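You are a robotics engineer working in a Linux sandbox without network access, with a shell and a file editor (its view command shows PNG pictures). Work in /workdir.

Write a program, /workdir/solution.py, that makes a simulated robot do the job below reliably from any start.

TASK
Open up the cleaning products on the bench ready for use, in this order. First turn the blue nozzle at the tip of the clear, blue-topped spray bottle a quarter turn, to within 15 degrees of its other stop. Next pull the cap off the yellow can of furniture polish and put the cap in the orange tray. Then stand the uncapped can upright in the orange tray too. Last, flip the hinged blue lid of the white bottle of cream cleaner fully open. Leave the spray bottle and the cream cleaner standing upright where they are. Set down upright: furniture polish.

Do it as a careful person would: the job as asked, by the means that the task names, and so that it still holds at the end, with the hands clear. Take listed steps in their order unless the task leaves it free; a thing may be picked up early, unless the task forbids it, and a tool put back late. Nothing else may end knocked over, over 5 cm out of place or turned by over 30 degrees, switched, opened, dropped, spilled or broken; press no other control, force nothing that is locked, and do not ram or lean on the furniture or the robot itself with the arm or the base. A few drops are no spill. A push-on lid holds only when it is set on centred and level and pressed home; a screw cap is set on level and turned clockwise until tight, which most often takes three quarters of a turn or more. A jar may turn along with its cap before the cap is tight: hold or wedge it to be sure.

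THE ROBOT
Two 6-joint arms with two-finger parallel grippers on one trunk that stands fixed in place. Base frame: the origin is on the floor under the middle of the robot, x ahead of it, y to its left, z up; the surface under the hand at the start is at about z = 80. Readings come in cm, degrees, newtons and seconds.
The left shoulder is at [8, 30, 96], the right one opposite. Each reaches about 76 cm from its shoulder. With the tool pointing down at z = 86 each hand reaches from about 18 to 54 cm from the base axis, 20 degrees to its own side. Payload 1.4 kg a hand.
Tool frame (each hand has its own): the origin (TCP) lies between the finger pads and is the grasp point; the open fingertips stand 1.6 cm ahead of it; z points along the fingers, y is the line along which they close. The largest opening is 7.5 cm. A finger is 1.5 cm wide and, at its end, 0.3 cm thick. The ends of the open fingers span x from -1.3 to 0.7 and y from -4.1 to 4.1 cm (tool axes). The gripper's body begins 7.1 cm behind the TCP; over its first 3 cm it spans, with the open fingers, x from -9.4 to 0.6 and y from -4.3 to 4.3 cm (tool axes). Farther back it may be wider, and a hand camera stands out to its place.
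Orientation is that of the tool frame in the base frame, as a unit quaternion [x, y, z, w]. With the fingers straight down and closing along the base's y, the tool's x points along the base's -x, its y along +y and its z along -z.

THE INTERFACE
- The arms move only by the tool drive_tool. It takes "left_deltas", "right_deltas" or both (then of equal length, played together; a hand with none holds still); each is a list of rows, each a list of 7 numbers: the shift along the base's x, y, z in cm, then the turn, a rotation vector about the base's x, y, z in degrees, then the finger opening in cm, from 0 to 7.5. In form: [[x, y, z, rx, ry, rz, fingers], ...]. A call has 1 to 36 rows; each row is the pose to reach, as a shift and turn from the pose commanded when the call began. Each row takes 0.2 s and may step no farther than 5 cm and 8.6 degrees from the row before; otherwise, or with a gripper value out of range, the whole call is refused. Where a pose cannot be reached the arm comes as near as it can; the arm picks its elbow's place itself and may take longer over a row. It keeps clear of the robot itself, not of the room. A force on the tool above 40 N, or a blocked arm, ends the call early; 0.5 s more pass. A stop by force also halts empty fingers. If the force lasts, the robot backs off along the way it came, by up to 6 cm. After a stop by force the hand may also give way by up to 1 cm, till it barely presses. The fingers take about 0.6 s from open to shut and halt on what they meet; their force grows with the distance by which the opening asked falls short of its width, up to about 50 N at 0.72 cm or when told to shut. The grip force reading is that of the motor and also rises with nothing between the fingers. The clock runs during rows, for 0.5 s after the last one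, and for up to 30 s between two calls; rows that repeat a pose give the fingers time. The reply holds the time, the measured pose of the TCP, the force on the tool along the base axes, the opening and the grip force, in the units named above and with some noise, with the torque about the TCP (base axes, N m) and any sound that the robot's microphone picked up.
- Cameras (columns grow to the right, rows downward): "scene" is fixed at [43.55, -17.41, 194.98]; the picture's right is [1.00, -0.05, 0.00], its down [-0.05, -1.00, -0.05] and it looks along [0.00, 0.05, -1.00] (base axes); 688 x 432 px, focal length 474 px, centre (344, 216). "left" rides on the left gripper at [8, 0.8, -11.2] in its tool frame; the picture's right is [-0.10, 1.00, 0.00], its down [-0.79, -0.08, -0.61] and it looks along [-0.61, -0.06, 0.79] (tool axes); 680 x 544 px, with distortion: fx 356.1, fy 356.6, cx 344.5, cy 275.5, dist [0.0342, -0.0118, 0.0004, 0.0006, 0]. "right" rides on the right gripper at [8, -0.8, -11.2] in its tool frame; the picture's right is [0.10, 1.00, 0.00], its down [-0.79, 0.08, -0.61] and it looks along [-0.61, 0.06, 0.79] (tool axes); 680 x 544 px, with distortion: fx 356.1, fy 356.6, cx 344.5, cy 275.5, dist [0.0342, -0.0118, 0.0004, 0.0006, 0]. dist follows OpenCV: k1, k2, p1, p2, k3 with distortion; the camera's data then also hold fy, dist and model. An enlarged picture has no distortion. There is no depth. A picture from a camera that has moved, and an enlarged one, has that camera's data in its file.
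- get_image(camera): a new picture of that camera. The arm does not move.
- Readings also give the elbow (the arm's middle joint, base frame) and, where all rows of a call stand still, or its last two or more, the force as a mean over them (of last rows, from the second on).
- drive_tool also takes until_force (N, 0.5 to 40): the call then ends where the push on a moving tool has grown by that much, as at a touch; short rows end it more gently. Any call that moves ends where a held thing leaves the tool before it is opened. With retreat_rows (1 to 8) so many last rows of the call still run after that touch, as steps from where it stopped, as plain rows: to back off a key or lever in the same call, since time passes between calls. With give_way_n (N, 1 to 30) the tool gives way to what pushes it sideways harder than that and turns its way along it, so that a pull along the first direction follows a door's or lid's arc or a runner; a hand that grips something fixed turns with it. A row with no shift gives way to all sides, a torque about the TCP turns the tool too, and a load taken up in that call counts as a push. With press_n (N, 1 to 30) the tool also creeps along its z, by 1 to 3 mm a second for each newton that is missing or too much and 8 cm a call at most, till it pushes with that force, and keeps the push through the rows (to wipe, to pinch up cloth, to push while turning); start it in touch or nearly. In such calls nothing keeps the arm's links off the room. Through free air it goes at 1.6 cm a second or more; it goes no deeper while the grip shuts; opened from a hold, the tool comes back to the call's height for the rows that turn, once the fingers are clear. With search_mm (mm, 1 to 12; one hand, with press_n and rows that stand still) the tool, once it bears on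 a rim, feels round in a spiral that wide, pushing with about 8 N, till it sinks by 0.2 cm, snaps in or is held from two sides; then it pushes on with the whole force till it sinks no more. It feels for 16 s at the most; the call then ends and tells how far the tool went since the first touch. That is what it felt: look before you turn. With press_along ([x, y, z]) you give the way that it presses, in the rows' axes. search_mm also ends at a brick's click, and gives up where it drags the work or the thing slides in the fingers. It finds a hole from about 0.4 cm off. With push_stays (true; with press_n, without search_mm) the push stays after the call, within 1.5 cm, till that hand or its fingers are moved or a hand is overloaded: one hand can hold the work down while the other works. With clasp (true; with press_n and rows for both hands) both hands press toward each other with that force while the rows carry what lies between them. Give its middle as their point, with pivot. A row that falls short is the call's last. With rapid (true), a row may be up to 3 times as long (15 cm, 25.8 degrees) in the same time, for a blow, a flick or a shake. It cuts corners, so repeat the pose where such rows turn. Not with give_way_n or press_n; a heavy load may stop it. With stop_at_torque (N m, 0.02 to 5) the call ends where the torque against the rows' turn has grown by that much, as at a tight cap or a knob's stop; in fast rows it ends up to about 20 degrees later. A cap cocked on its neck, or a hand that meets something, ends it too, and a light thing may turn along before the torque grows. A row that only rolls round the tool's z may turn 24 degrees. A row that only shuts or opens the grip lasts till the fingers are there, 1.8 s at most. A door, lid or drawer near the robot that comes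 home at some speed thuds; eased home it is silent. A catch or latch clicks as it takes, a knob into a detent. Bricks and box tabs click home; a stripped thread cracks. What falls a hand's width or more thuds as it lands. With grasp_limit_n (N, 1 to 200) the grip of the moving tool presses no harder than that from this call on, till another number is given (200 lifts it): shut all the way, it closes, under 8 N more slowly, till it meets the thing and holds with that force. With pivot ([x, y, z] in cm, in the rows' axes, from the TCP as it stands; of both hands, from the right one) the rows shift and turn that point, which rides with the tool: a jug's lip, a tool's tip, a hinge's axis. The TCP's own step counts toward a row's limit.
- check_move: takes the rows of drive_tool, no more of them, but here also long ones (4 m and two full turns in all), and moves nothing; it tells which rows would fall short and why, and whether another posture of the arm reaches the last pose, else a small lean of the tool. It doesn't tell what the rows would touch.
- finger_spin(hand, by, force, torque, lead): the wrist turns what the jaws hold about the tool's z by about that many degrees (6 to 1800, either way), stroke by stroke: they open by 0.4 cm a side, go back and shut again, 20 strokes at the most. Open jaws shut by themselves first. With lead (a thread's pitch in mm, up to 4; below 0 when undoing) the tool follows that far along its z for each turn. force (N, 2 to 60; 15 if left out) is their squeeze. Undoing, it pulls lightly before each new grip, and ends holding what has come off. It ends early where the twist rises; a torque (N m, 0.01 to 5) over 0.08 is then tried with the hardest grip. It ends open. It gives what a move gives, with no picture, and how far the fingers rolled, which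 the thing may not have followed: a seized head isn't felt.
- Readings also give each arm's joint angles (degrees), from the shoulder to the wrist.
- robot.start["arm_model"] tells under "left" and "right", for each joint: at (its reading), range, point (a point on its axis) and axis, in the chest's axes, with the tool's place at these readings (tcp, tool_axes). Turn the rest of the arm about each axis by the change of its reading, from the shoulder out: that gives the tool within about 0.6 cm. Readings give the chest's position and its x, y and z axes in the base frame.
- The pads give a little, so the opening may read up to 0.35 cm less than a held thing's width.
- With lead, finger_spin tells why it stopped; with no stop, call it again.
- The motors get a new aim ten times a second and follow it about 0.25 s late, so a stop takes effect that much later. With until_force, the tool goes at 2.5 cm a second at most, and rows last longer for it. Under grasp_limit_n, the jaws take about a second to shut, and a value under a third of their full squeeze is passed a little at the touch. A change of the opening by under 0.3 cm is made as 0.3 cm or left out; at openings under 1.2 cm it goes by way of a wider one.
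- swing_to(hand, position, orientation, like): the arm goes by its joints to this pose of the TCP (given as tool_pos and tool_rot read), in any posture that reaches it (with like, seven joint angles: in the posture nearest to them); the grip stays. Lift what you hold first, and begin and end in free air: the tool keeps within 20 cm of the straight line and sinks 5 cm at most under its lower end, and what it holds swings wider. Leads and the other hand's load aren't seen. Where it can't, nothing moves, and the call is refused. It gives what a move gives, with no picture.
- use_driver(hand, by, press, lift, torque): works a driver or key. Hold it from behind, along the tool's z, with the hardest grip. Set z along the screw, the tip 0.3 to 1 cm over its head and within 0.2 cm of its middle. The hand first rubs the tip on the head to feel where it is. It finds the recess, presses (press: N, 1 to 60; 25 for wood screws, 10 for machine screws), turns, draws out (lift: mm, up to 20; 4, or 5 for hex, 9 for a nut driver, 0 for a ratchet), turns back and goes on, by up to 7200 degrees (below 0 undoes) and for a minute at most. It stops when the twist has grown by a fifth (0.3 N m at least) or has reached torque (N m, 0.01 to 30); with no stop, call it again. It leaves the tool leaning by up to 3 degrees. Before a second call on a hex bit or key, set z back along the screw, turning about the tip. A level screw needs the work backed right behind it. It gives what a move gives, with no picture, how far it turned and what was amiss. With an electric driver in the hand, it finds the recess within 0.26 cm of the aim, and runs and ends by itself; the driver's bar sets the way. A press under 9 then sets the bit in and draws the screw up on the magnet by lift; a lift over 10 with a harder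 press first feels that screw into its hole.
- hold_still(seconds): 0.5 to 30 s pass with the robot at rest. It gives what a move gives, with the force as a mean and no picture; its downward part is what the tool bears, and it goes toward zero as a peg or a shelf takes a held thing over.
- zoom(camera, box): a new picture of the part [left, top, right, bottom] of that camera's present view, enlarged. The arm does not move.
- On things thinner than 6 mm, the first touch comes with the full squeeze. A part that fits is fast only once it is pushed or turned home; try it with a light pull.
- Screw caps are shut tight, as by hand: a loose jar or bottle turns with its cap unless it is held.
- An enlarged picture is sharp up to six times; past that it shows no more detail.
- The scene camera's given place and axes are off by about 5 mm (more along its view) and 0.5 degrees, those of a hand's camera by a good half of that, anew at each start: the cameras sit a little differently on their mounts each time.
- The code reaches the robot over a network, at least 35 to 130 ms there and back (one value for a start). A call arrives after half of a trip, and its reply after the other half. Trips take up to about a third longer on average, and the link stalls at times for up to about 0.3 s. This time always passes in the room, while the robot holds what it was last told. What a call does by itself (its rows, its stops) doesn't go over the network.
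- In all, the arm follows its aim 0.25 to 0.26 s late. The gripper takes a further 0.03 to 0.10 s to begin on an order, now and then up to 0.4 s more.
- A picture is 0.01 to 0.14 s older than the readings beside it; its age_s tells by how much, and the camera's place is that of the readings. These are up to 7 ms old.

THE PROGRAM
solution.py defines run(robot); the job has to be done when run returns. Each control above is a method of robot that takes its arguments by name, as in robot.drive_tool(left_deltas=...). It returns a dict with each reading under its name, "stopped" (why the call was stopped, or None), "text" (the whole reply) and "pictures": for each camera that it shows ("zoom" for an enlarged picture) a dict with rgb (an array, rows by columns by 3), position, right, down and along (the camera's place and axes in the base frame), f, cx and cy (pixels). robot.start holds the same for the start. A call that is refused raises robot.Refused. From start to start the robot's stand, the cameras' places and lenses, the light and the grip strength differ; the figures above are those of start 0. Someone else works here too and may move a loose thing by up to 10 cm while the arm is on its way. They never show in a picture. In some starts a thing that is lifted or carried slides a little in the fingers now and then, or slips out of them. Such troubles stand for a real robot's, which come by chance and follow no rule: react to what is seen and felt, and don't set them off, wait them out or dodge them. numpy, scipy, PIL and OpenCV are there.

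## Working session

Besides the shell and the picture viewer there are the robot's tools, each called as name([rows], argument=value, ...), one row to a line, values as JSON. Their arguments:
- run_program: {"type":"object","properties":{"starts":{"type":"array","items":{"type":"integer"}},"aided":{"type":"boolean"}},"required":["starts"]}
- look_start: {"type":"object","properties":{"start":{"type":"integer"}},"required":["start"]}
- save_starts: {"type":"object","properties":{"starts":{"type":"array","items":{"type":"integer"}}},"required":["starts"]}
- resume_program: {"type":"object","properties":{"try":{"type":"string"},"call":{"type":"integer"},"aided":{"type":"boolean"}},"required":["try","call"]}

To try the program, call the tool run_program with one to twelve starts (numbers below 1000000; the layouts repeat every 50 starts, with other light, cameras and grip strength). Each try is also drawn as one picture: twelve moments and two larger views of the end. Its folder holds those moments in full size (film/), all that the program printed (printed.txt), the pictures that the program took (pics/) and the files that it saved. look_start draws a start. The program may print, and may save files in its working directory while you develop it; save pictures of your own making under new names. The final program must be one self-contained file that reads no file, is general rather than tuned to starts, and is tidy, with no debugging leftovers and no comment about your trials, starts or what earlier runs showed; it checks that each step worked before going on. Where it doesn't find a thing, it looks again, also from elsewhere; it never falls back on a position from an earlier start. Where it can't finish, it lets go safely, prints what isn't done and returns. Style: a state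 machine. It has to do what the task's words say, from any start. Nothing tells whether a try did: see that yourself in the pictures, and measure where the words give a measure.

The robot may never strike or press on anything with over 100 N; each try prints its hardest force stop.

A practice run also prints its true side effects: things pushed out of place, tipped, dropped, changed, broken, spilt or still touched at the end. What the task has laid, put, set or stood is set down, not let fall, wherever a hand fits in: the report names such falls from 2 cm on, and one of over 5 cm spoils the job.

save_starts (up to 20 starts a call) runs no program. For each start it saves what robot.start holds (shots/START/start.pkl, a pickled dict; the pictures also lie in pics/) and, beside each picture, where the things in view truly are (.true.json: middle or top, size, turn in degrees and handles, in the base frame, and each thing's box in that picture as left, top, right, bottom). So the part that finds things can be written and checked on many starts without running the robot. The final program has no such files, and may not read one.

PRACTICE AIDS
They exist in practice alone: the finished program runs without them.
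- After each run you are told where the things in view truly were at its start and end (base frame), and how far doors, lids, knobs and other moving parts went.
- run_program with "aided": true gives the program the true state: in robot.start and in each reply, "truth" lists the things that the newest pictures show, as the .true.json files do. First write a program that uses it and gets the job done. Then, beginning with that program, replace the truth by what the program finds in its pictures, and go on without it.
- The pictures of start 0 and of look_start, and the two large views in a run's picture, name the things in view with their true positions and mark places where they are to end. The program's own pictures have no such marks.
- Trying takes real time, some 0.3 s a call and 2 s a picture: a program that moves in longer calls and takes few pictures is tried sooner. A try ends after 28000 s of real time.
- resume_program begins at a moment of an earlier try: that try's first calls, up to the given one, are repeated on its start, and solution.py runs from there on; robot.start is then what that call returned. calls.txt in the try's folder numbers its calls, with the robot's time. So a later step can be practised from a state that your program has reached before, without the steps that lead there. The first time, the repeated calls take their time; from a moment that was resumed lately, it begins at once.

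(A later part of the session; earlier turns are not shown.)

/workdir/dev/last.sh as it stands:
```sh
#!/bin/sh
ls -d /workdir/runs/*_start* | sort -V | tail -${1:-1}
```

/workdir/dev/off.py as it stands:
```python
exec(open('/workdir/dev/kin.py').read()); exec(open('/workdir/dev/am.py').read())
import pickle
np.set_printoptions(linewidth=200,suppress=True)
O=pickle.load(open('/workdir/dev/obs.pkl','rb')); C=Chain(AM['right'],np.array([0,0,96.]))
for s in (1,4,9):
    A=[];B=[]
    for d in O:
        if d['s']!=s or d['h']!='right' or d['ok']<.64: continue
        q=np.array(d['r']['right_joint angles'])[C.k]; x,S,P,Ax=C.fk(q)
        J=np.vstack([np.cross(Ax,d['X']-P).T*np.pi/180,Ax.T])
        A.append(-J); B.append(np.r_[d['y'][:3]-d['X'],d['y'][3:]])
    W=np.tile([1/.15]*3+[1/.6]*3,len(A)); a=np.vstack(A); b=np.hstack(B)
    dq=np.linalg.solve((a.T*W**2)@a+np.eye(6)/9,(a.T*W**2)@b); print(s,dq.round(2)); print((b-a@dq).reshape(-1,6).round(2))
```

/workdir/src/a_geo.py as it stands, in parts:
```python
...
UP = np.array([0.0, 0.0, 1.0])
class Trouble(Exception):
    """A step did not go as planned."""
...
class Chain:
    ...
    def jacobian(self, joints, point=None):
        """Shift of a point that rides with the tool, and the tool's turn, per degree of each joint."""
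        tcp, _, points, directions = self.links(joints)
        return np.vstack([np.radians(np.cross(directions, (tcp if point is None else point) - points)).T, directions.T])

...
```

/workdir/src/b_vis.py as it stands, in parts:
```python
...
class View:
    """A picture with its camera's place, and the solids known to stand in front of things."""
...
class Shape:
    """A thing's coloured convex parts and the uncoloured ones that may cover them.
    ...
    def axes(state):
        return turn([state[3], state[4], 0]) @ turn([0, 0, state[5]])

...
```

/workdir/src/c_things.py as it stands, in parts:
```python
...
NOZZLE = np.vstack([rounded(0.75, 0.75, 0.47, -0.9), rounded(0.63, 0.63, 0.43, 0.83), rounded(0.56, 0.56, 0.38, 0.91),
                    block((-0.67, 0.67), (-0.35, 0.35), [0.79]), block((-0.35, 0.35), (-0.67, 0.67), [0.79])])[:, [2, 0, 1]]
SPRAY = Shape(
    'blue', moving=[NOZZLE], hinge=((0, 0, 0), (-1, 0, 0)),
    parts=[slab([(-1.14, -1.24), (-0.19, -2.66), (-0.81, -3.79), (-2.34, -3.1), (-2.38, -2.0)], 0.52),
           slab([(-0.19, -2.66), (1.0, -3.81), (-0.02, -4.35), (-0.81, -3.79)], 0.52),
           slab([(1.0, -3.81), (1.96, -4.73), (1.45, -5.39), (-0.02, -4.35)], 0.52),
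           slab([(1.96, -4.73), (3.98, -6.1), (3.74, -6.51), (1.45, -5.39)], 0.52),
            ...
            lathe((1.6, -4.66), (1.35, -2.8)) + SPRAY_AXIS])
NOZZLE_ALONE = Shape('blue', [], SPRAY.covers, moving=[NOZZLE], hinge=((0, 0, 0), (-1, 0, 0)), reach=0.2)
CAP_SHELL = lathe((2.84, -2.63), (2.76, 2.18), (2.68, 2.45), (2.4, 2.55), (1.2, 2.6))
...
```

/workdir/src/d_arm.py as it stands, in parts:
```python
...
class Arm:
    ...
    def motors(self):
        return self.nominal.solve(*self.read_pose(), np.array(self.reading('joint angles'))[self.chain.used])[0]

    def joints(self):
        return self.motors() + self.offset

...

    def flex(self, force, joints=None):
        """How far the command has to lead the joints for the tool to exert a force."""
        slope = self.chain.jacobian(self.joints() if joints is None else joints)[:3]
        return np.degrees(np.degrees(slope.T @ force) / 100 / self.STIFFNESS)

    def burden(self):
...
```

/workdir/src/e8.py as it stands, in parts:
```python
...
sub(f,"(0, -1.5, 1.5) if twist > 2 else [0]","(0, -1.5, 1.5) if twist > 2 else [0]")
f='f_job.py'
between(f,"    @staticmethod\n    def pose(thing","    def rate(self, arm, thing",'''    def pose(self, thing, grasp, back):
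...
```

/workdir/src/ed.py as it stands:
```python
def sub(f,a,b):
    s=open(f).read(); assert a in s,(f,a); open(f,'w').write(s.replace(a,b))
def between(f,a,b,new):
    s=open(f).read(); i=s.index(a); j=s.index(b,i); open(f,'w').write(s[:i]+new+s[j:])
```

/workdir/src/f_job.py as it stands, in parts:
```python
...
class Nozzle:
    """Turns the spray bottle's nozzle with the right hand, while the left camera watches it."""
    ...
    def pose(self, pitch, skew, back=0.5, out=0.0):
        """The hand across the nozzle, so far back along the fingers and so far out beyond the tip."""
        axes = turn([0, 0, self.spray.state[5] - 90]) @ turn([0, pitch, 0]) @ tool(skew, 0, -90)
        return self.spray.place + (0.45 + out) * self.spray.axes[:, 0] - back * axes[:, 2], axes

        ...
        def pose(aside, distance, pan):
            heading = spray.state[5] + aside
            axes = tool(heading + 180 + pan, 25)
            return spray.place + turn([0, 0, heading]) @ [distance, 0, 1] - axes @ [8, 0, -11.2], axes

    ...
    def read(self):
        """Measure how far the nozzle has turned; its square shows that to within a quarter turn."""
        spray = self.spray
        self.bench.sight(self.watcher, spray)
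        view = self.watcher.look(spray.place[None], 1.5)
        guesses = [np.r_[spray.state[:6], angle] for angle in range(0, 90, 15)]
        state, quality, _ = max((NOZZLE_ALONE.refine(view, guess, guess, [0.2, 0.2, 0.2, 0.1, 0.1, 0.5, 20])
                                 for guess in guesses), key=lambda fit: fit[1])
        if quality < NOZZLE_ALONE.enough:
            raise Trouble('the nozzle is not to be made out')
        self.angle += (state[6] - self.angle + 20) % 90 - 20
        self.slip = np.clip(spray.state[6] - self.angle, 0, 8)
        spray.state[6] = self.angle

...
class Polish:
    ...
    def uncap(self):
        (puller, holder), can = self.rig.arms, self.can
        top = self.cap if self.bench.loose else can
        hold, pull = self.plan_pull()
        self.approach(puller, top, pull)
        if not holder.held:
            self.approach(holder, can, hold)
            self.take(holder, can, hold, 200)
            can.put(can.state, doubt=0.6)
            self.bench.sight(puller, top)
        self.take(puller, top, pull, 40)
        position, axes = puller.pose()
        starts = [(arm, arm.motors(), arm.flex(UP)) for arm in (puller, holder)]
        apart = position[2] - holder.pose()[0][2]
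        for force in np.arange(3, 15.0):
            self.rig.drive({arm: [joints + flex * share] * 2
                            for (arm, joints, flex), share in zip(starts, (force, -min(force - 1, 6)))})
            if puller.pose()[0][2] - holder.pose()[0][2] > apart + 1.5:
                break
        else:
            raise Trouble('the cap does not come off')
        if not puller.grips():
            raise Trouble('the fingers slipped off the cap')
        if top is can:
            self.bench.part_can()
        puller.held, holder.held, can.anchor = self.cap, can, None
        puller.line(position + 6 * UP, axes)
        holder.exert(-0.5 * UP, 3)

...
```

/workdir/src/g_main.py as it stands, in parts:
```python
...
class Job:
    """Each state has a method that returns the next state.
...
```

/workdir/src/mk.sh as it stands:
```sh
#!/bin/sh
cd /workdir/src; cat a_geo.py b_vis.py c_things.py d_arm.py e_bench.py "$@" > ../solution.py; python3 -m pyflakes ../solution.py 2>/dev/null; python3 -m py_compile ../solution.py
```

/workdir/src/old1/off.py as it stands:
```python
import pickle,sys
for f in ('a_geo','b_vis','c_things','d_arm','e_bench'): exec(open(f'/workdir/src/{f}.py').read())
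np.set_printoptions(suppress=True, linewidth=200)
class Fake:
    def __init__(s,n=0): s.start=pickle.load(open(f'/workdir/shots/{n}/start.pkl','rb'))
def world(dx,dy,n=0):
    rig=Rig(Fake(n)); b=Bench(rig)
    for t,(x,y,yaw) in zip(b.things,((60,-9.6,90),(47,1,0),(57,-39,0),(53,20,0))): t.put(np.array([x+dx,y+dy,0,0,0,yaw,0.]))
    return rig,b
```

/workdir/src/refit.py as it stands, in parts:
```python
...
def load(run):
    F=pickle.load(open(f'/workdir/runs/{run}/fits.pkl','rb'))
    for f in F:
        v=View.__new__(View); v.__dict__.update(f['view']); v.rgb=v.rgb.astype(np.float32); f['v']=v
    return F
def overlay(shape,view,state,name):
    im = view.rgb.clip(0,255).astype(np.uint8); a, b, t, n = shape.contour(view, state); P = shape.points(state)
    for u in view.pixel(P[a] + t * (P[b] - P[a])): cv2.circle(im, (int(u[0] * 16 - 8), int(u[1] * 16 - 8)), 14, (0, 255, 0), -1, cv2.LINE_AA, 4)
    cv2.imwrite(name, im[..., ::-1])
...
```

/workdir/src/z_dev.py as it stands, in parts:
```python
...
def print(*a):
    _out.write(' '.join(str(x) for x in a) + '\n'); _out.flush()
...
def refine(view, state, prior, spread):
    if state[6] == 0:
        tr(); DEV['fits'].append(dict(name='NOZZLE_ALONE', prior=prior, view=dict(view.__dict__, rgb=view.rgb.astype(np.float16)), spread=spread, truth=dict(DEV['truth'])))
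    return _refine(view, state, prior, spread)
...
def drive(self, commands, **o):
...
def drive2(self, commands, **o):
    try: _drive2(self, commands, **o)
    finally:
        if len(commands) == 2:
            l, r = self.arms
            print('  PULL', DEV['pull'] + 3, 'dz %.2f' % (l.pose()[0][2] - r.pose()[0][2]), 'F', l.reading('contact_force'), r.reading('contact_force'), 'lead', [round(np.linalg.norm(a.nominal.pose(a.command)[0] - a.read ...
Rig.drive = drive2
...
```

```bash
cd /workdir/src; cat off.py; cat t16.py | head -30; cat refit.py; ls t1*.py; grep -l NOZZLE_ALONE t*.py
```

```text
import pickle,sys
for f in ('a_geo','b_vis','c_things','d_arm','e_bench','f_job'): exec(open(f'/workdir/src/{f}.py').read())
np.set_printoptions(suppress=True, linewidth=200)
class Fake:
    def __init__(s,n=0): s.start=pickle.load(open(f'/workdir/shots/{n}/start.pkl','rb'))
def world(dx,dy,n=0):
    rig=Rig(Fake(n)); b=Bench(rig)
    for t,(x,y,yaw) in zip(b.things,((60,-9.6,90),(47,1,0),(57,-39,0),(53,20,0))): t.put(np.array([x+dx,y+dy,0,0,0,yaw,0.]))
    return rig,b
exec(open('/workdir/src/off.py').read())
rig,b=world(0,0)
print(rig.left.model['range'], rig.left.chain.used)
for dx,dy in ((0,0),(5,0),(-5,5),(5,5),(0,5),(-5,10),(5,10),(6.5,-1.5)):
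    rig,b=world(dx,dy); P=Polish(b)
    for a in rig.arms:
        j=a.solve(*b.PARKED[a.side])[0]; a.joints=lambda j=j: j
    hold,pull=P.plan_pull()
    out=[]
    for pitch in (45,35):
      for sw in (-75,-65,-55,-45,-35):
        g=(1.0,tool(sw,pitch)); pos,ax=P.pose(b.can,g,0)
        out.append('%d:%.0f/%.0f'%(sw,rig.left.solve(pos,ax)[1],rig.left.solve(pos+6*UP,ax)[1]))
      out.append('|')
    print(dx,dy,round(bearing(hold[1][:,2])),round(bearing(pull[1][:,2])),*out)
exec(open('/workdir/src/off.py').read())
import os
def load(run):
    F=pickle.load(open(f'/workdir/runs/{run}/fits.pkl','rb'))
    for f in F:
        v=View.__new__(View); v.__dict__.update(f['view']); v.rgb=v.rgb.astype(np.float32); f['v']=v
    return F
def overlay(shape,view,state,name):
    im = view.rgb.clip(0,255).astype(np.uint8); a, b, t, n = shape.contour(view, state); P = shape.points(state)
    for u in view.pixel(P[a] + t * (P[b] - P[a])): cv2.circle(im, (int(u[0] * 16 - 8), int(u[1] * 16 - 8)), 14, (0, 255, 0), -1, cv2.LINE_AA, 4)
    cv2.imwrite(name, im[..., ::-1])
if __name__=='__main__':
    F=load(sys.argv[1])
    for j,k in enumerate(map(int,sys.argv[2:])):
        f=F[k]; sh=globals()[f['name']]; o=sh.fit(f['v'],f['guesses'],f['radius'],f['spread'],f.get("prior"))[0]
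        print(k,f['name'],'q %.2f -> %.2f'%(f['out'][1],o[1]),f['out'][0].round(2),o[0].round(2), None if o[2] is None else np.sqrt(np.diag(o[2])).round(2)); overlay(sh,f['v'],o[0],f'/workdir/pics/r{j}.png')
t1.py
t10.py
t11.py
t12.py
t13.py
t14.py
t15.py
t16.py
t17.py
t18.py
t19.py
```

```bash
cd /workdir; head -12 runs/041_start649/calls.txt; wc -l runs/041_start649/calls.txt; du -sh runs; ls runs | wc -l; du -sh runs/041_start649
```

```text
1 2.2 s drive_tool
2 2.3 s get_image
3 5.6 s drive_tool
4 5.8 s get_image
5 5.9 s zoom
6 7.6 s drive_tool
7 7.8 s get_image
8 11.3 s drive_tool
9 11.4 s get_image
10 11.6 s zoom
11 11.8 s get_image
12 11.9 s get_image
251 runs/041_start649/calls.txt
14G	runs
93
194M	runs/041_start649
```

```bash
cd /workdir/src; cat > t21.py <<'EOF'
exec(open('/workdir/src/refit.py').read().split("if __name__")[0])
F=load('041_start683')
for k,f in enumerate(F):
    if f['name']=='NOZZLE_ALONE':
        print(k,f['truth']['blue nozzle']['now'], f['prior'].round(2))
        outs=[]
        for angle in range(0,90,15):
            g=np.r_[f['prior'][:6],angle]
            o=NOZZLE_ALONE.refine(f['v'],g,g,f['spread']); outs.append(o)
            print('   ',angle,'q %.2f'%o[1],(o[0]-g*[1,1,1,1,1,1,0]).round(2))
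        if k==17:
            overlay(NOZZLE_ALONE,f['v'],max(outs,key=lambda o:o[1])[0],'/workdir/pics/r0.png')
EOF
python3 t21.py
```

```text
8 0.0 [ 59.77  -5.75 106.41  -0.14   0.1   89.53   0.  ]
    0 q 0.95 [ 0.    0.02 -0.01 -0.    0.   -0.02 -0.13]
    15 q 0.95 [ 0.    0.01 -0.01 -0.    0.   -0.02  0.47]
    30 q 0.77 [-0.   -0.01  0.03 -0.    0.    0.   14.97]
    45 q 0.62 [ 0.06 -0.    0.04 -0.   -0.    0.01 46.17]
    60 q 0.79 [-0.01  0.    0.01  0.   -0.   -0.01 78.01]
    75 q 0.94 [ 0.    0.02 -0.01 -0.   -0.   -0.02 89.28]
17 44.9 [ 59.77  -5.76 106.41  -0.05   0.03  89.78   0.  ]
    0 q 0.55 [ 0.01  0.01 -0.05 -0.   -0.   -0.    4.03]
    15 q 0.72 [-0.02  0.   -0.02  0.   -0.    0.01 28.37]
    30 q 0.81 [-0.02  0.   -0.02  0.   -0.    0.   34.77]
    45 q 0.80 [-0.    0.02 -0.    0.   -0.   -0.04 45.12]
    60 q 0.79 [-0.    0.02 -0.   -0.    0.   -0.03 46.24]
    75 q 0.70 [-0.02  0.01  0.02 -0.    0.   -0.01 56.04]
26 82.7 [ 59.81  -5.57 106.43   0.11   0.04  89.95   0.  ]
    0 q 0.91 [ 0.    0.   -0.04  0.    0.    0.   -7.09]
    15 q 0.91 [ 0.    0.   -0.04  0.    0.   -0.   -6.3 ]
    30 q 0.58 [ 0.01 -0.   -0.02  0.    0.   -0.   18.75]
    45 q 0.55 [ 0.02  0.   -0.03 -0.   -0.    0.   51.21]
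    60 q 0.91 [ 0.    0.01 -0.03  0.   -0.    0.   80.6 ]
    75 q 0.92 [ 0.    0.   -0.03  0.   -0.    0.   81.38]
35 88.9 [ 59.85  -5.55 106.43   0.09   0.06  89.72   0.  ]
    0 q 0.93 [ 0.    0.01 -0.03 -0.    0.   -0.01 -1.21]
    15 q 0.92 [ 0.    0.01 -0.03 -0.    0.   -0.01 -0.39]
    30 q 0.72 [-0.01 -0.01  0.01 -0.    0.    0.   14.56]
    45 q 0.60 [ 0.05  0.    0.01 -0.   -0.    0.   49.09]
    60 q 0.84 [-0.    0.01 -0.01  0.   -0.   -0.01 81.45]
    75 q 0.93 [ 0.    0.01 -0.02 -0.   -0.   -0.   87.99]
```

View /workdir/pics/r0.png

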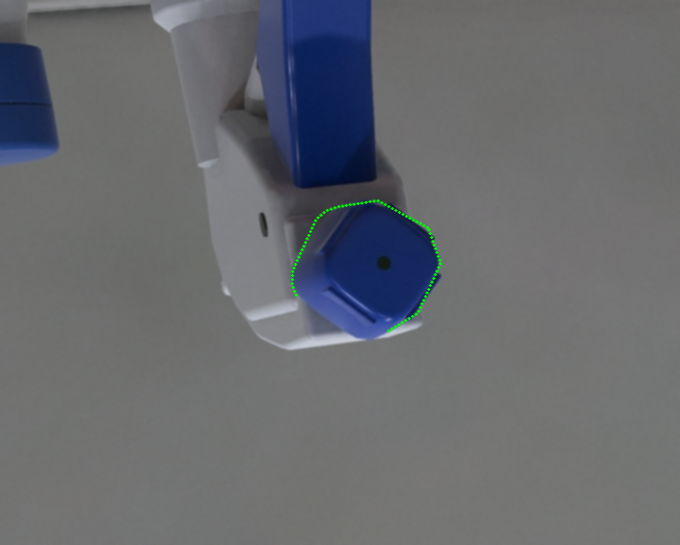

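```bash
cd /workdir/src; cat > t22.py <<'EOF'
import pickle,glob
out=[]
for p in sorted(glob.glob('/workdir/runs/*/fits.pkl')):
    try: F=pickle.load(open(p,'rb'))
    except Exception as e: continue
    for f in F:
        if f['name']=='NOZZLE_ALONE' and 'blue nozzle' in f['truth']:
            out.append(dict(run=p.split('/')[-2],view=f['view'],prior=f['prior'],spread=f['spread'],true=f['truth']['blue nozzle']['now']))
print(len(out)); pickle.dump(out,open('/workdir/dev/nozzles.pkl','wb'))
EOF
python3 t22.py
cat > t23.py <<'EOF'
exec(open('/workdir/src/refit.py').read().split("if __name__")[0])
D=pickle.load(open('/workdir/dev/nozzles.pkl','rb'))
for d in D:
    v=View.__new__(View); v.__dict__.update(d['view']); v.rgb=v.rgb.astype(np.float32); d['v']=v
def test(name,shape,step=15):
    E=[];E2=[];Q=[]
    for d in D:
        outs=[shape.refine(d['v'],g,g,d['spread']) for g in [np.r_[d['prior'][:6],a] for a in range(0,90,step)]]
        o=max(outs,key=lambda o:o[1]); E.append((o[0][6]-d['true']+45)%90-45); Q.append(o[1])
        w=np.exp([(x[1]-o[1])/0.03 for x in outs]); a=np.angle((w*np.exp(4j*np.radians([x[0][6] for x in outs]))).sum(),deg=True)/4
        E2.append((a-d['true']+45)%90-45)
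    E=np.array(E);E2=np.array(E2)
    print(name,'mean %.2f sd %.2f'%(E.mean(),E.std()),np.sort(np.abs(E))[-5:].round(1),'soft sd %.2f'%E2.std(),np.sort(np.abs(E2))[-5:].round(1),'minq',np.sort(Q)[:3].round(2),flush=True)
test('now',NOZZLE_ALONE)
test('plain.3',Shape('blue', [], SPRAY.covers, moving=[NOZZLE], hinge=((0, 0, 0), (-1, 0, 0)), reach=0.2,plain=0.3))
test('nocover',Shape('blue', [], [], moving=[NOZZLE], hinge=((0, 0, 0), (-1, 0, 0)), reach=0.2))
EOF
time python3 t23.py
```

```text
130
now mean 0.05 sd 1.77 [ 3.1  3.3  4.  10.1 11.4] soft sd 1.26 [2.6 2.7 2.8 3.9 8.9] minq [0.78 0.78 0.79]
plain.3 mean 0.11 sd 1.79 [ 3.7  4.7  5.5  5.6 12.3] soft sd 1.35 [3.4 3.7 3.8 4.7 5. ] minq [0.74 0.75 0.75]
nocover mean 0.42 sd 1.17 [3.2 3.3 3.3 3.6 4.6] soft sd 0.72 [2.1 2.1 2.3 2.4 2.4] minq [0.79 0.8  0.8 ]
real	0m57.381s
user	0m47.936s
sys	0m6.594s
```

```bash
cd /workdir/src; cat > e11.py <<'EOF'
from ed import *
sub('c_things.py', "NOZZLE_ALONE = Shape('blue', [], SPRAY.covers, moving", "NOZZLE_ALONE = Shape('blue', [], moving")
between('f_job.py', "        state, quality, _ = max((NOZZLE_ALONE", "        self.slip = np.clip", '''        fits = [NOZZLE_ALONE.refine(view, guess, guess, [0.2, 0.2, 0.2, 0.1, 0.1, 0.5, 20]) for guess in guesses]
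        angles, qualities = np.array([(state[6], quality) for state, quality, _ in fits]).T
        if qualities.max() < NOZZLE_ALONE.enough:
            raise Trouble('the nozzle is not to be made out')
        seen = np.angle(np.exp(qualities / 0.03 + 4j * np.radians(angles)).sum(), deg=True) / 4
        self.angle += (seen - self.angle + 20) % 90 - 20
''')
EOF
python3 e11.py
cat > z_pull.py <<'EOF'

Nozzle.done = lambda self: True
class Fin(Exception): pass
def _stop(self): raise Fin()
Job.stow_cap = _stop
EOF
./mk.sh f_job.py g_main.py z_dev.py z_pull.py
```

```text
(no output)
```

run_program(starts=[649,612,664,677])

```text
start 649: the program ran to its end; ended at 63 s after 57 calls; force stops 0; side effects: polish is still touched; polish/cap is still touched; picture: runs/042_start649/film.png
truly, at the start (base frame, cm): blue nozzle middle [55.0, 0.4, 106.4], turned to 0.0 degrees (shut 0.0, open 90.0); furniture polish can middle [42.0, 11.0, 89.7], turned -90.0 degrees; tray top [48.0, 30.0, 80.4], turned 0.0 degrees; cream cleaner flip lid middle [52.0, -29.0, 101.0], turned to -0.0 degrees (shut 0.0, open 150.0); plastic tray middle [48.0, 30.0, 82.6], turned 0.0 degrees; checked cloth middle [53.4, 31.0, 80.7], its own corners [[59.6, 37.7, 80.9], [59.2, 38.0, 81.0], [59.4, 36.2, 81.3], [58.9, 36.1, 81.3]], 26% lying open; cream cleaner middle [52.0, -29.0, 90.3], turned -90.0 degrees; lid middle [42.0, 11.0, 99.0], turned -90.0 degrees; blue-topped spray bottle middle [55.0, -5.0, 90.7], turned -90.0 degrees; blue trigger middle [55.0, 0.5, 102.8], turned to -0.0 degrees (shut 0.0, open 30.0); spray head middle [55.0, -4.8, 94.1], turned -90.0 degrees; measuring jug middle [82.5, 25.0, 87.2], turned 110.0 degrees
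truly, at the end (base frame, cm): blue nozzle middle [55.0, 0.4, 106.4], turned to 0.0 degrees (shut 0.0, open 90.0); furniture polish can middle [42.0, 11.0, 89.7], turned -91.0 degrees; tray top [48.0, 30.0, 80.4], turned 0.0 degrees; cream cleaner flip lid middle [52.0, -29.0, 101.0], turned to -0.0 degrees (shut 0.0, open 150.0); lid middle [42.7, 10.7, 105.6], turned -90.0 degrees; blue trigger middle [55.0, 0.5, 102.8], turned to -0.0 degrees (shut 0.0, open 30.0); spray head middle [55.0, -4.8, 94.1], turned -90.0 degrees; blue-topped spray bottle middle [55.0, -5.0, 90.7], turned -90.0 degrees; plastic tray middle [48.0, 30.0, 82.6], turned 0.0 degrees; checked cloth middle [53.4, 31.0, 80.7], its own corners [[59.6, 37.7, 80.9], [59.2, 38.0, 81.0], [59.4, 36.2, 81.3], [58.9, 36.1, 81.3]], 26% lying open; cream cleaner middle [52.0, -29.0, 90.3], turned -90.0 degrees; measuring jug middle [82.5, 25.0, 87.2], turned 110.0 degrees
truly, parts that move: blue nozzle turns from 0 (shut) to 90 (open) degrees: 0 at the start, 0 to 0 on the way, 0 at the end; cream cleaner flip lid turns from 0 (shut) to 150 (open) degrees: -0 at the start, -0 to -0 on the way, -0 at the end; blue trigger turns from 0 (shut) to 30 (open) degrees: -0 at the start, -0 to -0 on the way, -0 at the end

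start 612: the program ran to its end; ended at 62 s after 61 calls; force stops 0; side effects: polish is still touched; polish/cap is still touched; picture: runs/042_start612/film.png
truly, at the start (base frame, cm): blue nozzle middle [55.0, -4.6, 106.4], turned to 0.0 degrees (shut 0.0, open 90.0); furniture polish can middle [42.0, 6.0, 89.7], turned -90.0 degrees; tray top [48.0, 25.0, 80.4], turned 0.0 degrees; cream cleaner flip lid middle [52.0, -34.0, 101.0], turned to -0.0 degrees (shut 0.0, open 150.0); plastic tray middle [48.0, 25.0, 82.6], turned 0.0 degrees; cream cleaner middle [52.0, -34.0, 90.3], turned -90.0 degrees; checked cloth middle [53.4, 26.0, 80.7], its own corners [[59.6, 32.7, 80.9], [59.2, 33.0, 81.0], [59.4, 31.2, 81.3], [58.9, 31.1, 81.3]], 26% lying open; blue-topped spray bottle middle [55.0, -10.0, 90.7], turned -90.0 degrees; lid middle [42.0, 6.0, 99.0], turned -90.0 degrees; spray head middle [55.0, -9.8, 94.1], turned -90.0 degrees; blue trigger middle [55.0, -4.5, 102.8], turned to -0.0 degrees (shut 0.0, open 30.0); sponge middle [79.0, -26.0, 81.6]; measuring jug middle [82.5, 20.0, 87.2], turned 110.0 degrees
truly, at the end (base frame, cm): blue nozzle middle [55.0, -4.6, 106.4], turned to 0.0 degrees (shut 0.0, open 90.0); furniture polish can middle [42.2, 5.9, 89.8], turned -90.0 degrees; tray top [48.0, 25.0, 80.4], turned 0.0 degrees; cream cleaner flip lid middle [52.0, -34.0, 101.0], turned to -0.0 degrees (shut 0.0, open 150.0); lid middle [42.2, 5.9, 106.4], turned -90.0 degrees; blue trigger middle [55.0, -4.5, 102.8], turned to -0.0 degrees (shut 0.0, open 30.0); spray head middle [55.0, -9.8, 94.1], turned -90.0 degrees; blue-topped spray bottle middle [55.0, -10.0, 90.7], turned -90.0 degrees; plastic tray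 middle [48.0, 25.0, 82.6], turned 0.0 degrees; checked cloth middle [53.4, 26.0, 80.7], its own corners [[59.6, 32.7, 80.9], [59.2, 33.0, 81.0], [59.4, 31.2, 81.3], [58.9, 31.1, 81.3]], 26% lying open; cream cleaner middle [52.0, -34.0, 90.3], turned -90.0 degrees; measuring jug middle [82.5, 20.0, 87.2], turned 110.0 degrees
truly, parts that move: blue nozzle turns from 0 (shut) to 90 (open) degrees: 0 at the start, 0 to 0 on the way, 0 at the end; cream cleaner flip lid turns from 0 (shut) to 150 (open) degrees: -0 at the start, -0 to -0 on the way, -0 at the end; blue trigger turns from 0 (shut) to 30 (open) degrees: -0 at the start, -0 to -0 on the way, -0 at the end

start 664: the program ran to its end; ended at 58 s after 58 calls; force stops 0; side effects: polish is still touched; polish/cap is still touched; picture: runs/042_start664/film.png
truly, at the start (base frame, cm): blue nozzle middle [55.0, 0.4, 106.4], turned to 0.0 degrees (shut 0.0, open 90.0); furniture polish can middle [42.0, 11.0, 89.7], turned -90.0 degrees; tray top [48.0, 30.0, 80.4], turned 0.0 degrees; cream cleaner flip lid middle [52.0, -29.0, 101.0], turned to -0.0 degrees (shut 0.0, open 150.0); plastic tray middle [48.0, 30.0, 82.6], turned 0.0 degrees; checked cloth middle [53.4, 31.0, 80.7], its own corners [[59.6, 37.7, 80.9], [59.2, 38.0, 81.0], [59.4, 36.2, 81.3], [58.9, 36.1, 81.3]], 26% lying open; cream cleaner middle [52.0, -29.0, 90.3], turned -90.0 degrees; lid middle [42.0, 11.0, 99.0], turned -90.0 degrees; blue-topped spray bottle middle [55.0, -5.0, 90.7], turned -90.0 degrees; blue trigger middle [55.0, 0.5, 102.8], turned to -0.0 degrees (shut 0.0, open 30.0); spray head middle [55.0, -4.8, 94.1], turned -90.0 degrees; measuring jug middle [82.5, 25.0, 87.2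], turned 110.0 degrees
truly, at the end (base frame, cm): blue nozzle middle [55.0, 0.4, 106.4], turned to 0.0 degrees (shut 0.0, open 90.0); furniture polish can middle [42.1, 11.0, 89.7], turned -90.0 degrees; tray top [48.0, 30.0, 80.4], turned 0.0 degrees; cream cleaner flip lid middle [52.0, -29.0, 101.0], turned to -0.0 degrees (shut 0.0, open 150.0); blue trigger middle [55.0, 0.5, 102.8], turned to -0.0 degrees (shut 0.0, open 30.0); spray head middle [55.0, -4.8, 94.1], turned -90.0 degrees; blue-topped spray bottle middle [55.0, -5.0, 90.7], turned -90.0 degrees; plastic tray middle [48.0, 30.0, 82.6], turned 0.0 degrees; checked cloth middle [53.4, 31.0, 80.7], its own corners [[59.6, 37.7, 80.9], [59.2, 38.0, 81.0], [59.4, 36.2, 81.3], [58.9, 36.1, 81.3]], 26% lying open; cream cleaner middle [52.0, -29.0, 90.3], turned -90.0 degrees; measuring jug middle [82.5, 25.0, 87.2], turned 110.0 degrees
truly, parts that move: blue nozzle turns from 0 (shut) to 90 (open) degrees: 0 at the start, 0 to 0 on the way, 0 at the end; cream cleaner flip lid turns from 0 (shut) to 150 (open) degrees: -0 at the start, -0 to -0 on the way, -0 at the end; blue trigger turns from 0 (shut) to 30 (open) degrees: -0 at the start, -0 to -0 on the way, -0 at the end

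start 677: the program ran to its end; ended at 54 s after 53 calls; force stops 0; side effects: polish is still touched; polish/cap is still touched; picture: runs/042_start677/film.png
truly, at the start (base frame, cm): blue nozzle middle [65.0, 0.4, 106.4], turned to 0.0 degrees (shut 0.0, open 90.0); furniture polish can middle [52.0, 11.0, 89.7], turned -90.0 degrees; tray top [58.0, 30.0, 80.4], turned 0.0 degrees; cream cleaner flip lid middle [62.0, -29.0, 101.0], turned to -0.0 degrees (shut 0.0, open 150.0); plastic tray middle [58.0, 30.0, 82.6], turned 0.0 degrees; cream cleaner middle [62.0, -29.0, 90.3], turned -90.0 degrees; lid middle [52.0, 11.0, 99.0], turned -90.0 degrees; checked cloth middle [63.4, 31.0, 80.7], its own corners [[69.6, 37.7, 80.9], [69.2, 38.0, 81.0], [69.4, 36.2, 81.3], [68.9, 36.1, 81.3]], 26% lying open; blue-topped spray bottle middle [65.0, -5.0, 90.7], turned -90.0 degrees; top drawer middle [69.0, 47.0, 68.6], slid to 0.0 (shut 0.0, open 47.5); spray head middle [65.0, -4.8, 94.1], turned -90.0 degrees; blue trigger middle [65.0, 0.5, 102.8], turned to -0.0 degrees (shut 0.0, open 30.0)
truly, at the end (base frame, cm): blue nozzle middle [65.0, 0.4, 106.4], turned to 0.0 degrees (shut 0.0, open 90.0); furniture polish can middle [52.1, 11.0, 89.8], turned -90.0 degrees; tray top [58.0, 30.0, 80.4], turned 0.0 degrees; cream cleaner flip lid middle [62.0, -29.0, 101.0], turned to -0.0 degrees (shut 0.0, open 150.0); blue trigger middle [65.0, 0.5, 102.8], turned to -0.0 degrees (shut 0.0, open 30.0); spray head middle [65.0, -4.8, 94.1], turned -90.0 degrees; blue-topped spray bottle middle [65.0, -5.0, 90.7], turned -90.0 degrees; plastic tray middle [58.0, 30.0, 82.6], turned 0.0 degrees; checked cloth middle [63.4, 31.0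, 80.7], its own corners [[69.6, 37.7, 80.9], [69.2, 38.0, 81.0], [69.4, 36.2, 81.3], [68.9, 36.1, 81.3]], 26% lying open; cream cleaner middle [62.0, -29.0, 90.3], turned -90.0 degrees; measuring jug middle [92.5, 25.0, 87.2], turned 110.0 degrees
truly, parts that move: blue nozzle turns from 0 (shut) to 90 (open) degrees: 0 at the start, 0 to 0 on the way, 0 at the end; cream cleaner flip lid turns from 0 (shut) to 150 (open) degrees: -0 at the start, -0 to -0 on the way, -0 at the end; top drawer slides from 0 (shut) to 475 (open) mm: 0 at the start, 0 to 0 on the way, 0 at the end; blue trigger turns from 0 (shut) to 30 (open) degrees: -0 at the start, -0 to -0 on the way, -0 at the end
```

```bash
cd /workdir; for d in $(dev/last.sh 4); do echo $d; grep PULL $d/out.txt | tail -3| sed 's/np.float64//g'; done
```

```text
/workdir/runs/042_start612
  PULL 10 dz 9.46 F [0.5, -0.5, -7.0] [0.2, -0.2, 6.0] lead [(6.93), (4.87)] w 5.54 32.9
  PULL 11 dz 9.48 F [-1.7, 0.8, -9.8] [0.0, -0.1, 7.0] lead [(7.65), (4.88)] w 5.54 32.9
  PULL 12 dz 15.43 F [1.0, -0.1, -2.5] [0.2, -1.0, 6.4] lead [(1.76), (4.87)] w 5.54 33.0
/workdir/runs/042_start649
  PULL 9 dz 9.61 F [-1.4, 0.9, -8.9] [1.2, 0.2, 6.2] lead [(6.11), (5.55)] w 5.49 37.8
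  PULL 10 dz 9.62 F [-1.6, 0.6, -9.2] [0.3, -0.1, 6.3] lead [(6.8), (5.56)] w 5.49 38.0
  PULL 11 dz 14.94 F [-1.9, 0.6, -3.6] [-2.0, -2.0, 7.2] lead [(1.7), (5.52)] w 5.49 38.2
/workdir/runs/042_start664
  PULL 10 dz 9.42 F [-0.8, 0.5, -9.8] [-0.7, -0.9, 5.3] lead [(6.38), (5.98)] w 5.61 35.7
  PULL 11 dz 9.41 F [-0.2, 1.0, -10.5] [-0.3, -1.0, 5.6] lead [(7.04), (6.01)] w 5.61 35.6
  PULL 12 dz 15.27 F [4.5, -1.2, 0.3] [-0.8, -1.9, 6.2] lead [(1.23), (5.99)] w 5.61 35.7
/workdir/runs/042_start677
  PULL 4 dz 9.27 F [-3.9, 0.5, -6.1] [1.0, 1.2, 4.0] lead [(2.58), (3.51)] w 5.51 34.9
  PULL 5 dz 9.33 F [1.8, 0.6, -3.3] [-0.1, -0.1, 3.4] lead [(3.24), (4.67)] w 5.51 35.6
  PULL 6 dz 11.66 F [-2.1, 0.1, -2.9] [-2.0, -0.9, 4.2] lead [(1.41), (5.8)] w 5.51 35.9
```

```bash
cd /workdir/src; cp f_job.py f_job_before_rock.py; cat > e12.py <<'EOF'
from ed import *
sub('d_arm.py', '''    def flex(self, force, joints=None):
        """How far the command has to lead the joints for the tool to exert a force."""
        slope = self.chain.jacobian(self.joints() if joints is None else joints)[:3]
        return np.degrees(np.degrees(slope.T @ force) / 100 / self.STIFFNESS)
''', '''    def flex(self, force, torque=(0, 0, 0)):
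        """How far the command has to lead the joints for the tool to exert a force, and a torque in N m."""
        slope = self.chain.jacobian(self.joints())
        return np.degrees((np.degrees(slope[:3].T @ force) / 100 + slope[3:].T @ torque) / self.STIFFNESS)
''')
between('f_job.py', "        starts = [(arm, arm.motors(), arm.flex(UP))", "            if puller.pose()[0][2] - holder.pose()[0][2] > apart + 1.5", '''        top_joints, body_joints, pull, press = puller.motors(), holder.motors(), puller.flex(UP), holder.flex(-UP)
        rock = puller.flex(np.zeros(3), ROCK * np.cross(axes[:, 1], UP))
        apart = position[2] - holder.pose()[0][2]
        for force in range(3, 16):
            self.rig.drive({puller: [top_joints + pull * force + rock * (force > 4) * (-1) ** force] * 2,
                            holder: [body_joints + press * min(force - 1, 6)] * 2})
''')
EOF
python3 e12.py; echo "ROCK = 0.25" >> z_pull.py; sed -i "s/'w', l.reading('gripper_width')/'M', l.reading('moment'), 'w', l.reading('gripper_width')/" z_dev.py; ./mk.sh f_job.py g_main.py z_dev.py z_pull.py
```

```text
(no output)
```

run_program(starts=[649,612,664,636], aided=true)

```text
start 649: the program ran to its end; ended at 58 s after 54 calls; force stops 0; side effects: polish is still touched; polish/cap is still touched; picture: runs/043_start649/film.png
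truly, at the start (base frame, cm): blue nozzle middle [55.0, 0.4, 106.4], turned to 0.0 degrees (shut 0.0, open 90.0); furniture polish can middle [42.0, 11.0, 89.7], turned -90.0 degrees; tray top [48.0, 30.0, 80.4], turned 0.0 degrees; cream cleaner flip lid middle [52.0, -29.0, 101.0], turned to -0.0 degrees (shut 0.0, open 150.0); plastic tray middle [48.0, 30.0, 82.6], turned 0.0 degrees; checked cloth middle [53.4, 31.0, 80.7], its own corners [[59.6, 37.7, 80.9], [59.2, 38.0, 81.0], [59.4, 36.2, 81.3], [58.9, 36.1, 81.3]], 26% lying open; cream cleaner middle [52.0, -29.0, 90.3], turned -90.0 degrees; lid middle [42.0, 11.0, 99.0], turned -90.0 degrees; blue-topped spray bottle middle [55.0, -5.0, 90.7], turned -90.0 degrees; blue trigger middle [55.0, 0.5, 102.8], turned to -0.0 degrees (shut 0.0, open 30.0); spray head middle [55.0, -4.8, 94.1], turned -90.0 degrees; measuring jug middle [82.5, 25.0, 87.2], turned 110.0 degrees
truly, at the end (base frame, cm): blue nozzle middle [55.0, 0.4, 106.4], turned to 0.0 degrees (shut 0.0, open 90.0); furniture polish can middle [41.9, 11.0, 89.8], turned -90.0 degrees; tray top [48.0, 30.0, 80.4], turned 0.0 degrees; cream cleaner flip lid middle [52.0, -29.0, 101.0], turned to -0.0 degrees (shut 0.0, open 150.0); lid middle [42.8, 10.7, 106.8], turned -90.0 degrees; blue trigger middle [55.0, 0.5, 102.8], turned to -0.0 degrees (shut 0.0, open 30.0); spray head middle [55.0, -4.8, 94.1], turned -90.0 degrees; blue-topped spray bottle middle [55.0, -5.0, 90.7], turned -90.0 degrees; plastic tray middle [48.0, 30.0, 82.6], turned 0.0 degrees; checked cloth middle [53.4, 31.0, 80.7], its own corners [[59.6, 37.7, 80.9], [59.2, 38.0, 81.0], [59.4, 36.2, 81.3], [58.9, 36.1, 81.3]], 26% lying open; cream cleaner middle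 [52.0, -29.0, 90.3], turned -90.0 degrees; measuring jug middle [82.5, 25.0, 87.2], turned 110.0 degrees
truly, parts that move: blue nozzle turns from 0 (shut) to 90 (open) degrees: 0 at the start, 0 to 0 on the way, 0 at the end; cream cleaner flip lid turns from 0 (shut) to 150 (open) degrees: -0 at the start, -0 to -0 on the way, -0 at the end; blue trigger turns from 0 (shut) to 30 (open) degrees: -0 at the start, -0 to -0 on the way, -0 at the end

start 612: the program ran to its end; ended at 59 s after 60 calls; force stops 0; side effects: polish is still touched; polish/cap is still touched; picture: runs/043_start612/film.png
truly, at the start (base frame, cm): blue nozzle middle [55.0, -4.6, 106.4], turned to 0.0 degrees (shut 0.0, open 90.0); furniture polish can middle [42.0, 6.0, 89.7], turned -90.0 degrees; tray top [48.0, 25.0, 80.4], turned 0.0 degrees; cream cleaner flip lid middle [52.0, -34.0, 101.0], turned to -0.0 degrees (shut 0.0, open 150.0); plastic tray middle [48.0, 25.0, 82.6], turned 0.0 degrees; cream cleaner middle [52.0, -34.0, 90.3], turned -90.0 degrees; checked cloth middle [53.4, 26.0, 80.7], its own corners [[59.6, 32.7, 80.9], [59.2, 33.0, 81.0], [59.4, 31.2, 81.3], [58.9, 31.1, 81.3]], 26% lying open; blue-topped spray bottle middle [55.0, -10.0, 90.7], turned -90.0 degrees; lid middle [42.0, 6.0, 99.0], turned -90.0 degrees; spray head middle [55.0, -9.8, 94.1], turned -90.0 degrees; blue trigger middle [55.0, -4.5, 102.8], turned to -0.0 degrees (shut 0.0, open 30.0); sponge middle [79.0, -26.0, 81.6]; measuring jug middle [82.5, 20.0, 87.2], turned 110.0 degrees
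truly, at the end (base frame, cm): blue nozzle middle [55.0, -4.6, 106.4], turned to 0.0 degrees (shut 0.0, open 90.0); furniture polish can middle [42.1, 6.0, 89.8], turned -90.0 degrees; tray top [48.0, 25.0, 80.4], turned 0.0 degrees; cream cleaner flip lid middle [52.0, -34.0, 101.0], turned to -0.0 degrees (shut 0.0, open 150.0); lid middle [42.5, 5.6, 106.5], turned -90.0 degrees; blue trigger middle [55.0, -4.5, 102.8], turned to -0.0 degrees (shut 0.0, open 30.0); spray head middle [55.0, -9.8, 94.1], turned -90.0 degrees; blue-topped spray bottle middle [55.0, -10.0, 90.7], turned -90.0 degrees; plastic tray middle [48.0, 25.0, 82.6], turned 0.0 degrees; checked cloth middle [53.4, 26.0, 80.7], its own corners [[59.6, 32.7, 80.9], [59.2, 33.0, 81.0], [59.4, 31.2, 81.3], [58.9, 31.1, 81.3]], 26% lying open; cream cleaner middle [52.0, -34.0, 90.3], turned -90.0 degrees; measuring jug middle [82.5, 20.0, 87.2], turned 110.0 degrees
truly, parts that move: blue nozzle turns from 0 (shut) to 90 (open) degrees: 0 at the start, 0 to 0 on the way, 0 at the end; cream cleaner flip lid turns from 0 (shut) to 150 (open) degrees: -0 at the start, -0 to -0 on the way, -0 at the end; blue trigger turns from 0 (shut) to 30 (open) degrees: -0 at the start, -0 to -0 on the way, -0 at the end

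start 664: the program ran to its end; ended at 53 s after 56 calls; force stops 0; side effects: polish is still touched; polish/cap is still touched; picture: runs/043_start664/film.png
truly, at the start (base frame, cm): blue nozzle middle [55.0, 0.4, 106.4], turned to 0.0 degrees (shut 0.0, open 90.0); furniture polish can middle [42.0, 11.0, 89.7], turned -90.0 degrees; tray top [48.0, 30.0, 80.4], turned 0.0 degrees; cream cleaner flip lid middle [52.0, -29.0, 101.0], turned to -0.0 degrees (shut 0.0, open 150.0); plastic tray middle [48.0, 30.0, 82.6], turned 0.0 degrees; checked cloth middle [53.4, 31.0, 80.7], its own corners [[59.6, 37.7, 80.9], [59.2, 38.0, 81.0], [59.4, 36.2, 81.3], [58.9, 36.1, 81.3]], 26% lying open; cream cleaner middle [52.0, -29.0, 90.3], turned -90.0 degrees; lid middle [42.0, 11.0, 99.0], turned -90.0 degrees; blue-topped spray bottle middle [55.0, -5.0, 90.7], turned -90.0 degrees; blue trigger middle [55.0, 0.5, 102.8], turned to -0.0 degrees (shut 0.0, open 30.0); spray head middle [55.0, -4.8, 94.1], turned -90.0 degrees; measuring jug middle [82.5, 25.0, 87.2], turned 110.0 degrees
truly, at the end (base frame, cm): blue nozzle middle [55.0, 0.4, 106.4], turned to 0.0 degrees (shut 0.0, open 90.0); furniture polish can middle [42.0, 11.0, 89.7], turned -90.0 degrees; tray top [48.0, 30.0, 80.4], turned 0.0 degrees; cream cleaner flip lid middle [52.0, -29.0, 101.0], turned to -0.0 degrees (shut 0.0, open 150.0); lid middle [43.3, 10.6, 107.5], turned -90.0 degrees; blue trigger middle [55.0, 0.5, 102.8], turned to -0.0 degrees (shut 0.0, open 30.0); spray head middle [55.0, -4.8, 94.1], turned -90.0 degrees; blue-topped spray bottle middle [55.0, -5.0, 90.7], turned -90.0 degrees; plastic tray middle [48.0, 30.0, 82.6], turned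 0.0 degrees; checked cloth middle [53.4, 31.0, 80.7], its own corners [[59.6, 37.7, 80.9], [59.2, 38.0, 81.0], [59.4, 36.2, 81.3], [58.9, 36.1, 81.3]], 26% lying open; cream cleaner middle [52.0, -29.0, 90.3], turned -90.0 degrees; measuring jug middle [82.5, 25.0, 87.2], turned 110.0 degrees
truly, parts that move: blue nozzle turns from 0 (shut) to 90 (open) degrees: 0 at the start, 0 to 0 on the way, 0 at the end; cream cleaner flip lid turns from 0 (shut) to 150 (open) degrees: -0 at the start, -0 to -0 on the way, -0 at the end; blue trigger turns from 0 (shut) to 30 (open) degrees: -0 at the start, -0 to -0 on the way, -0 at the end

start 636: the program ran to its end; ended at 63 s after 63 calls; force stops 0; side effects: polish is still touched; polish/cap is still touched; picture: runs/043_start636/film.png
truly, at the start (base frame, cm): blue nozzle middle [60.0, -4.6, 106.4], turned to 0.0 degrees (shut 0.0, open 90.0); furniture polish can middle [47.0, 6.0, 89.7], turned -90.0 degrees; tray top [53.0, 25.0, 80.4], turned 0.0 degrees; cream cleaner flip lid middle [57.0, -34.0, 101.0], turned to -0.0 degrees (shut 0.0, open 150.0); plastic tray middle [53.0, 25.0, 82.6], turned 0.0 degrees; cream cleaner middle [57.0, -34.0, 90.3], turned -90.0 degrees; checked cloth middle [58.4, 26.0, 80.7], its own corners [[64.6, 32.7, 80.9], [64.2, 33.0, 81.0], [64.4, 31.2, 81.3], [63.9, 31.1, 81.3]], 26% lying open; lid middle [47.0, 6.0, 99.0], turned -90.0 degrees; blue-topped spray bottle middle [60.0, -10.0, 90.7], turned -90.0 degrees; spray head middle [60.0, -9.8, 94.1], turned -90.0 degrees; blue trigger middle [60.0, -4.5, 102.8], turned to -0.0 degrees (shut 0.0, open 30.0); second drawer middle [64.0, 42.0, 56.4], slid to 0.0 (shut 0.0, open 47.5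); sponge middle [84.0, -26.0, 81.6]
truly, at the end (base frame, cm): blue nozzle middle [60.0, -4.6, 106.4], turned to 0.0 degrees (shut 0.0, open 90.0); furniture polish can middle [47.0, 6.0, 89.8], turned -90.0 degrees; tray top [53.0, 25.0, 80.4], turned 0.0 degrees; cream cleaner flip lid middle [57.0, -34.0, 101.0], turned to -0.0 degrees (shut 0.0, open 150.0); lid middle [48.0, 5.4, 107.5], turned -90.0 degrees; blue trigger middle [60.0, -4.5, 102.8], turned to -0.0 degrees (shut 0.0, open 30.0); spray head middle [60.0, -9.8, 94.1], turned -90.0 degrees; blue-topped spray bottle middle [60.0, -10.0, 90.7], turned -90.0 degrees; plastic tray middle [53.0, 25.0, 82.6], turned 0.0 degrees; checked cloth middle [58.4, 26.0, 80.7], its own corners [[64.6, 32.7, 80.9], [64.2, 33.0, 81.0], [64.4, 31.2, 81.3], [63.9, 31.1, 81.3]], 26% lying open; cream cleaner middle [57.0, -34.0, 90.3], turned -90.0 degrees; measuring jug middle [87.5, 20.0, 87.2], turned 110.0 degrees
truly, parts that move: blue nozzle turns from 0 (shut) to 90 (open) degrees: 0 at the start, 0 to 0 on the way, 0 at the end; cream cleaner flip lid turns from 0 (shut) to 150 (open) degrees: -0 at the start, -0 to -0 on the way, -0 at the end; blue trigger turns from 0 (shut) to 30 (open) degrees: -0 at the start, -0 to -0 on the way, -0 at the end; second drawer slides from 0 (shut) to 475 (open) mm: 0 at the start, 0 to 0 on the way, 0 at the end
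```

```bash
cd /workdir; for d in $(dev/last.sh 4); do echo $d; grep PULL $d/out.txt | tail -4| sed 's/np.float64//g'; done
```

```text
/workdir/runs/043_start612
  PULL 4 dz 9.14 F [-0.3, 0.3, -3.6] [-0.3, 0.1, 2.9] lead [(2.76), (2.44)] M [-0.17, 0.03, -0.13] w 5.51 33.1
  PULL 5 dz 9.23 F [-0.2, 0.7, -5.2] [-0.5, -0.5, 3.3] lead [(3.42), (3.25)] M [0.0, -0.08, -0.11] w 5.51 32.5
  PULL 6 dz 10.25 F [-1.1, 0.8, -2.8] [0.8, -0.5, 6.1] lead [(3.1), (4.06)] M [0.07, 0.22, -0.02] w 5.51 32.8
  PULL 7 dz 11.99 F [0.0, 0.8, -0.5] [0.1, 0.5, 5.9] lead [(1.85), (4.87)] M [0.07, 0.08, -0.06] w 5.51 32.6
/workdir/runs/043_start636
  PULL 3 dz 9.21 F [2.5, -2.0, -1.0] [2.8, 1.7, 3.1] lead [(2.04), (1.9)] M [0.16, 0.08, 0.1] w 5.61 34.7
  PULL 4 dz 9.28 F [6.2, -3.0, -0.4] [1.4, 0.1, 2.2] lead [(2.73), (2.84)] M [0.18, 0.03, 0.07] w 5.61 34.7
  PULL 5 dz 9.29 F [-1.0, 1.3, -7.0] [-0.1, 0.1, 3.9] lead [(3.28), (3.77)] M [0.06, -0.29, -0.02] w 5.61 34.5
  PULL 6 dz 11.10 F [0.8, 0.3, -1.7] [1.5, 0.4, 4.5] lead [(2.54), (4.72)] M [0.12, 0.25, 0.01] w 5.61 34.5
/workdir/runs/043_start649
  PULL 3 dz 9.24 F [1.3, -0.5, -2.2] [-0.2, -1.3, 3.3] lead [(1.99), (1.84)] M [-0.07, 0.02, -0.04] w 5.49 38.6
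  PULL 4 dz 9.29 F [0.1, 0.4, -4.7] [-0.4, -0.4, 3.0] lead [(2.66), (2.76)] M [-0.11, -0.07, -0.06] w 5.49 38.4
  PULL 5 dz 9.33 F [0.1, 1.2, -5.8] [-0.8, -0.8, 4.9] lead [(3.26), (3.67)] M [-0.01, -0.14, -0.11] w 5.49 38.3
  PULL 6 dz 10.93 F [-0.3, 1.1, -2.5] [0.0, -0.1, 4.2] lead [(2.41), (4.64)] M [-0.02, 0.15, 0.01] w 5.49 38.7
/workdir/runs/043_start664
  PULL 3 dz 8.91 F [-2.3, 0.7, -4.2] [-0.2, 0.6, 1.8] lead [(1.87), (2.03)] M [-0.08, -0.06, -0.02] w 5.61 35.6
  PULL 4 dz 8.93 F [-0.4, 1.4, -4.1] [0.2, -0.4, 0.5] lead [(2.5), (3.08)] M [-0.01, 0.05, -0.02] w 5.61 36.6
  PULL 5 dz 9.03 F [1.8, 0.1, -3.3] [-0.7, -0.9, 4.1] lead [(2.89), (4.04)] M [0.06, 0.01, -0.01] w 5.61 36.1
  PULL 6 dz 10.34 F [-0.5, -0.3, -1.8] [1.5, -1.0, 3.7] lead [(2.66), (5.05)] M [0.06, 0.21, 0.02] w 5.61 36.4
```

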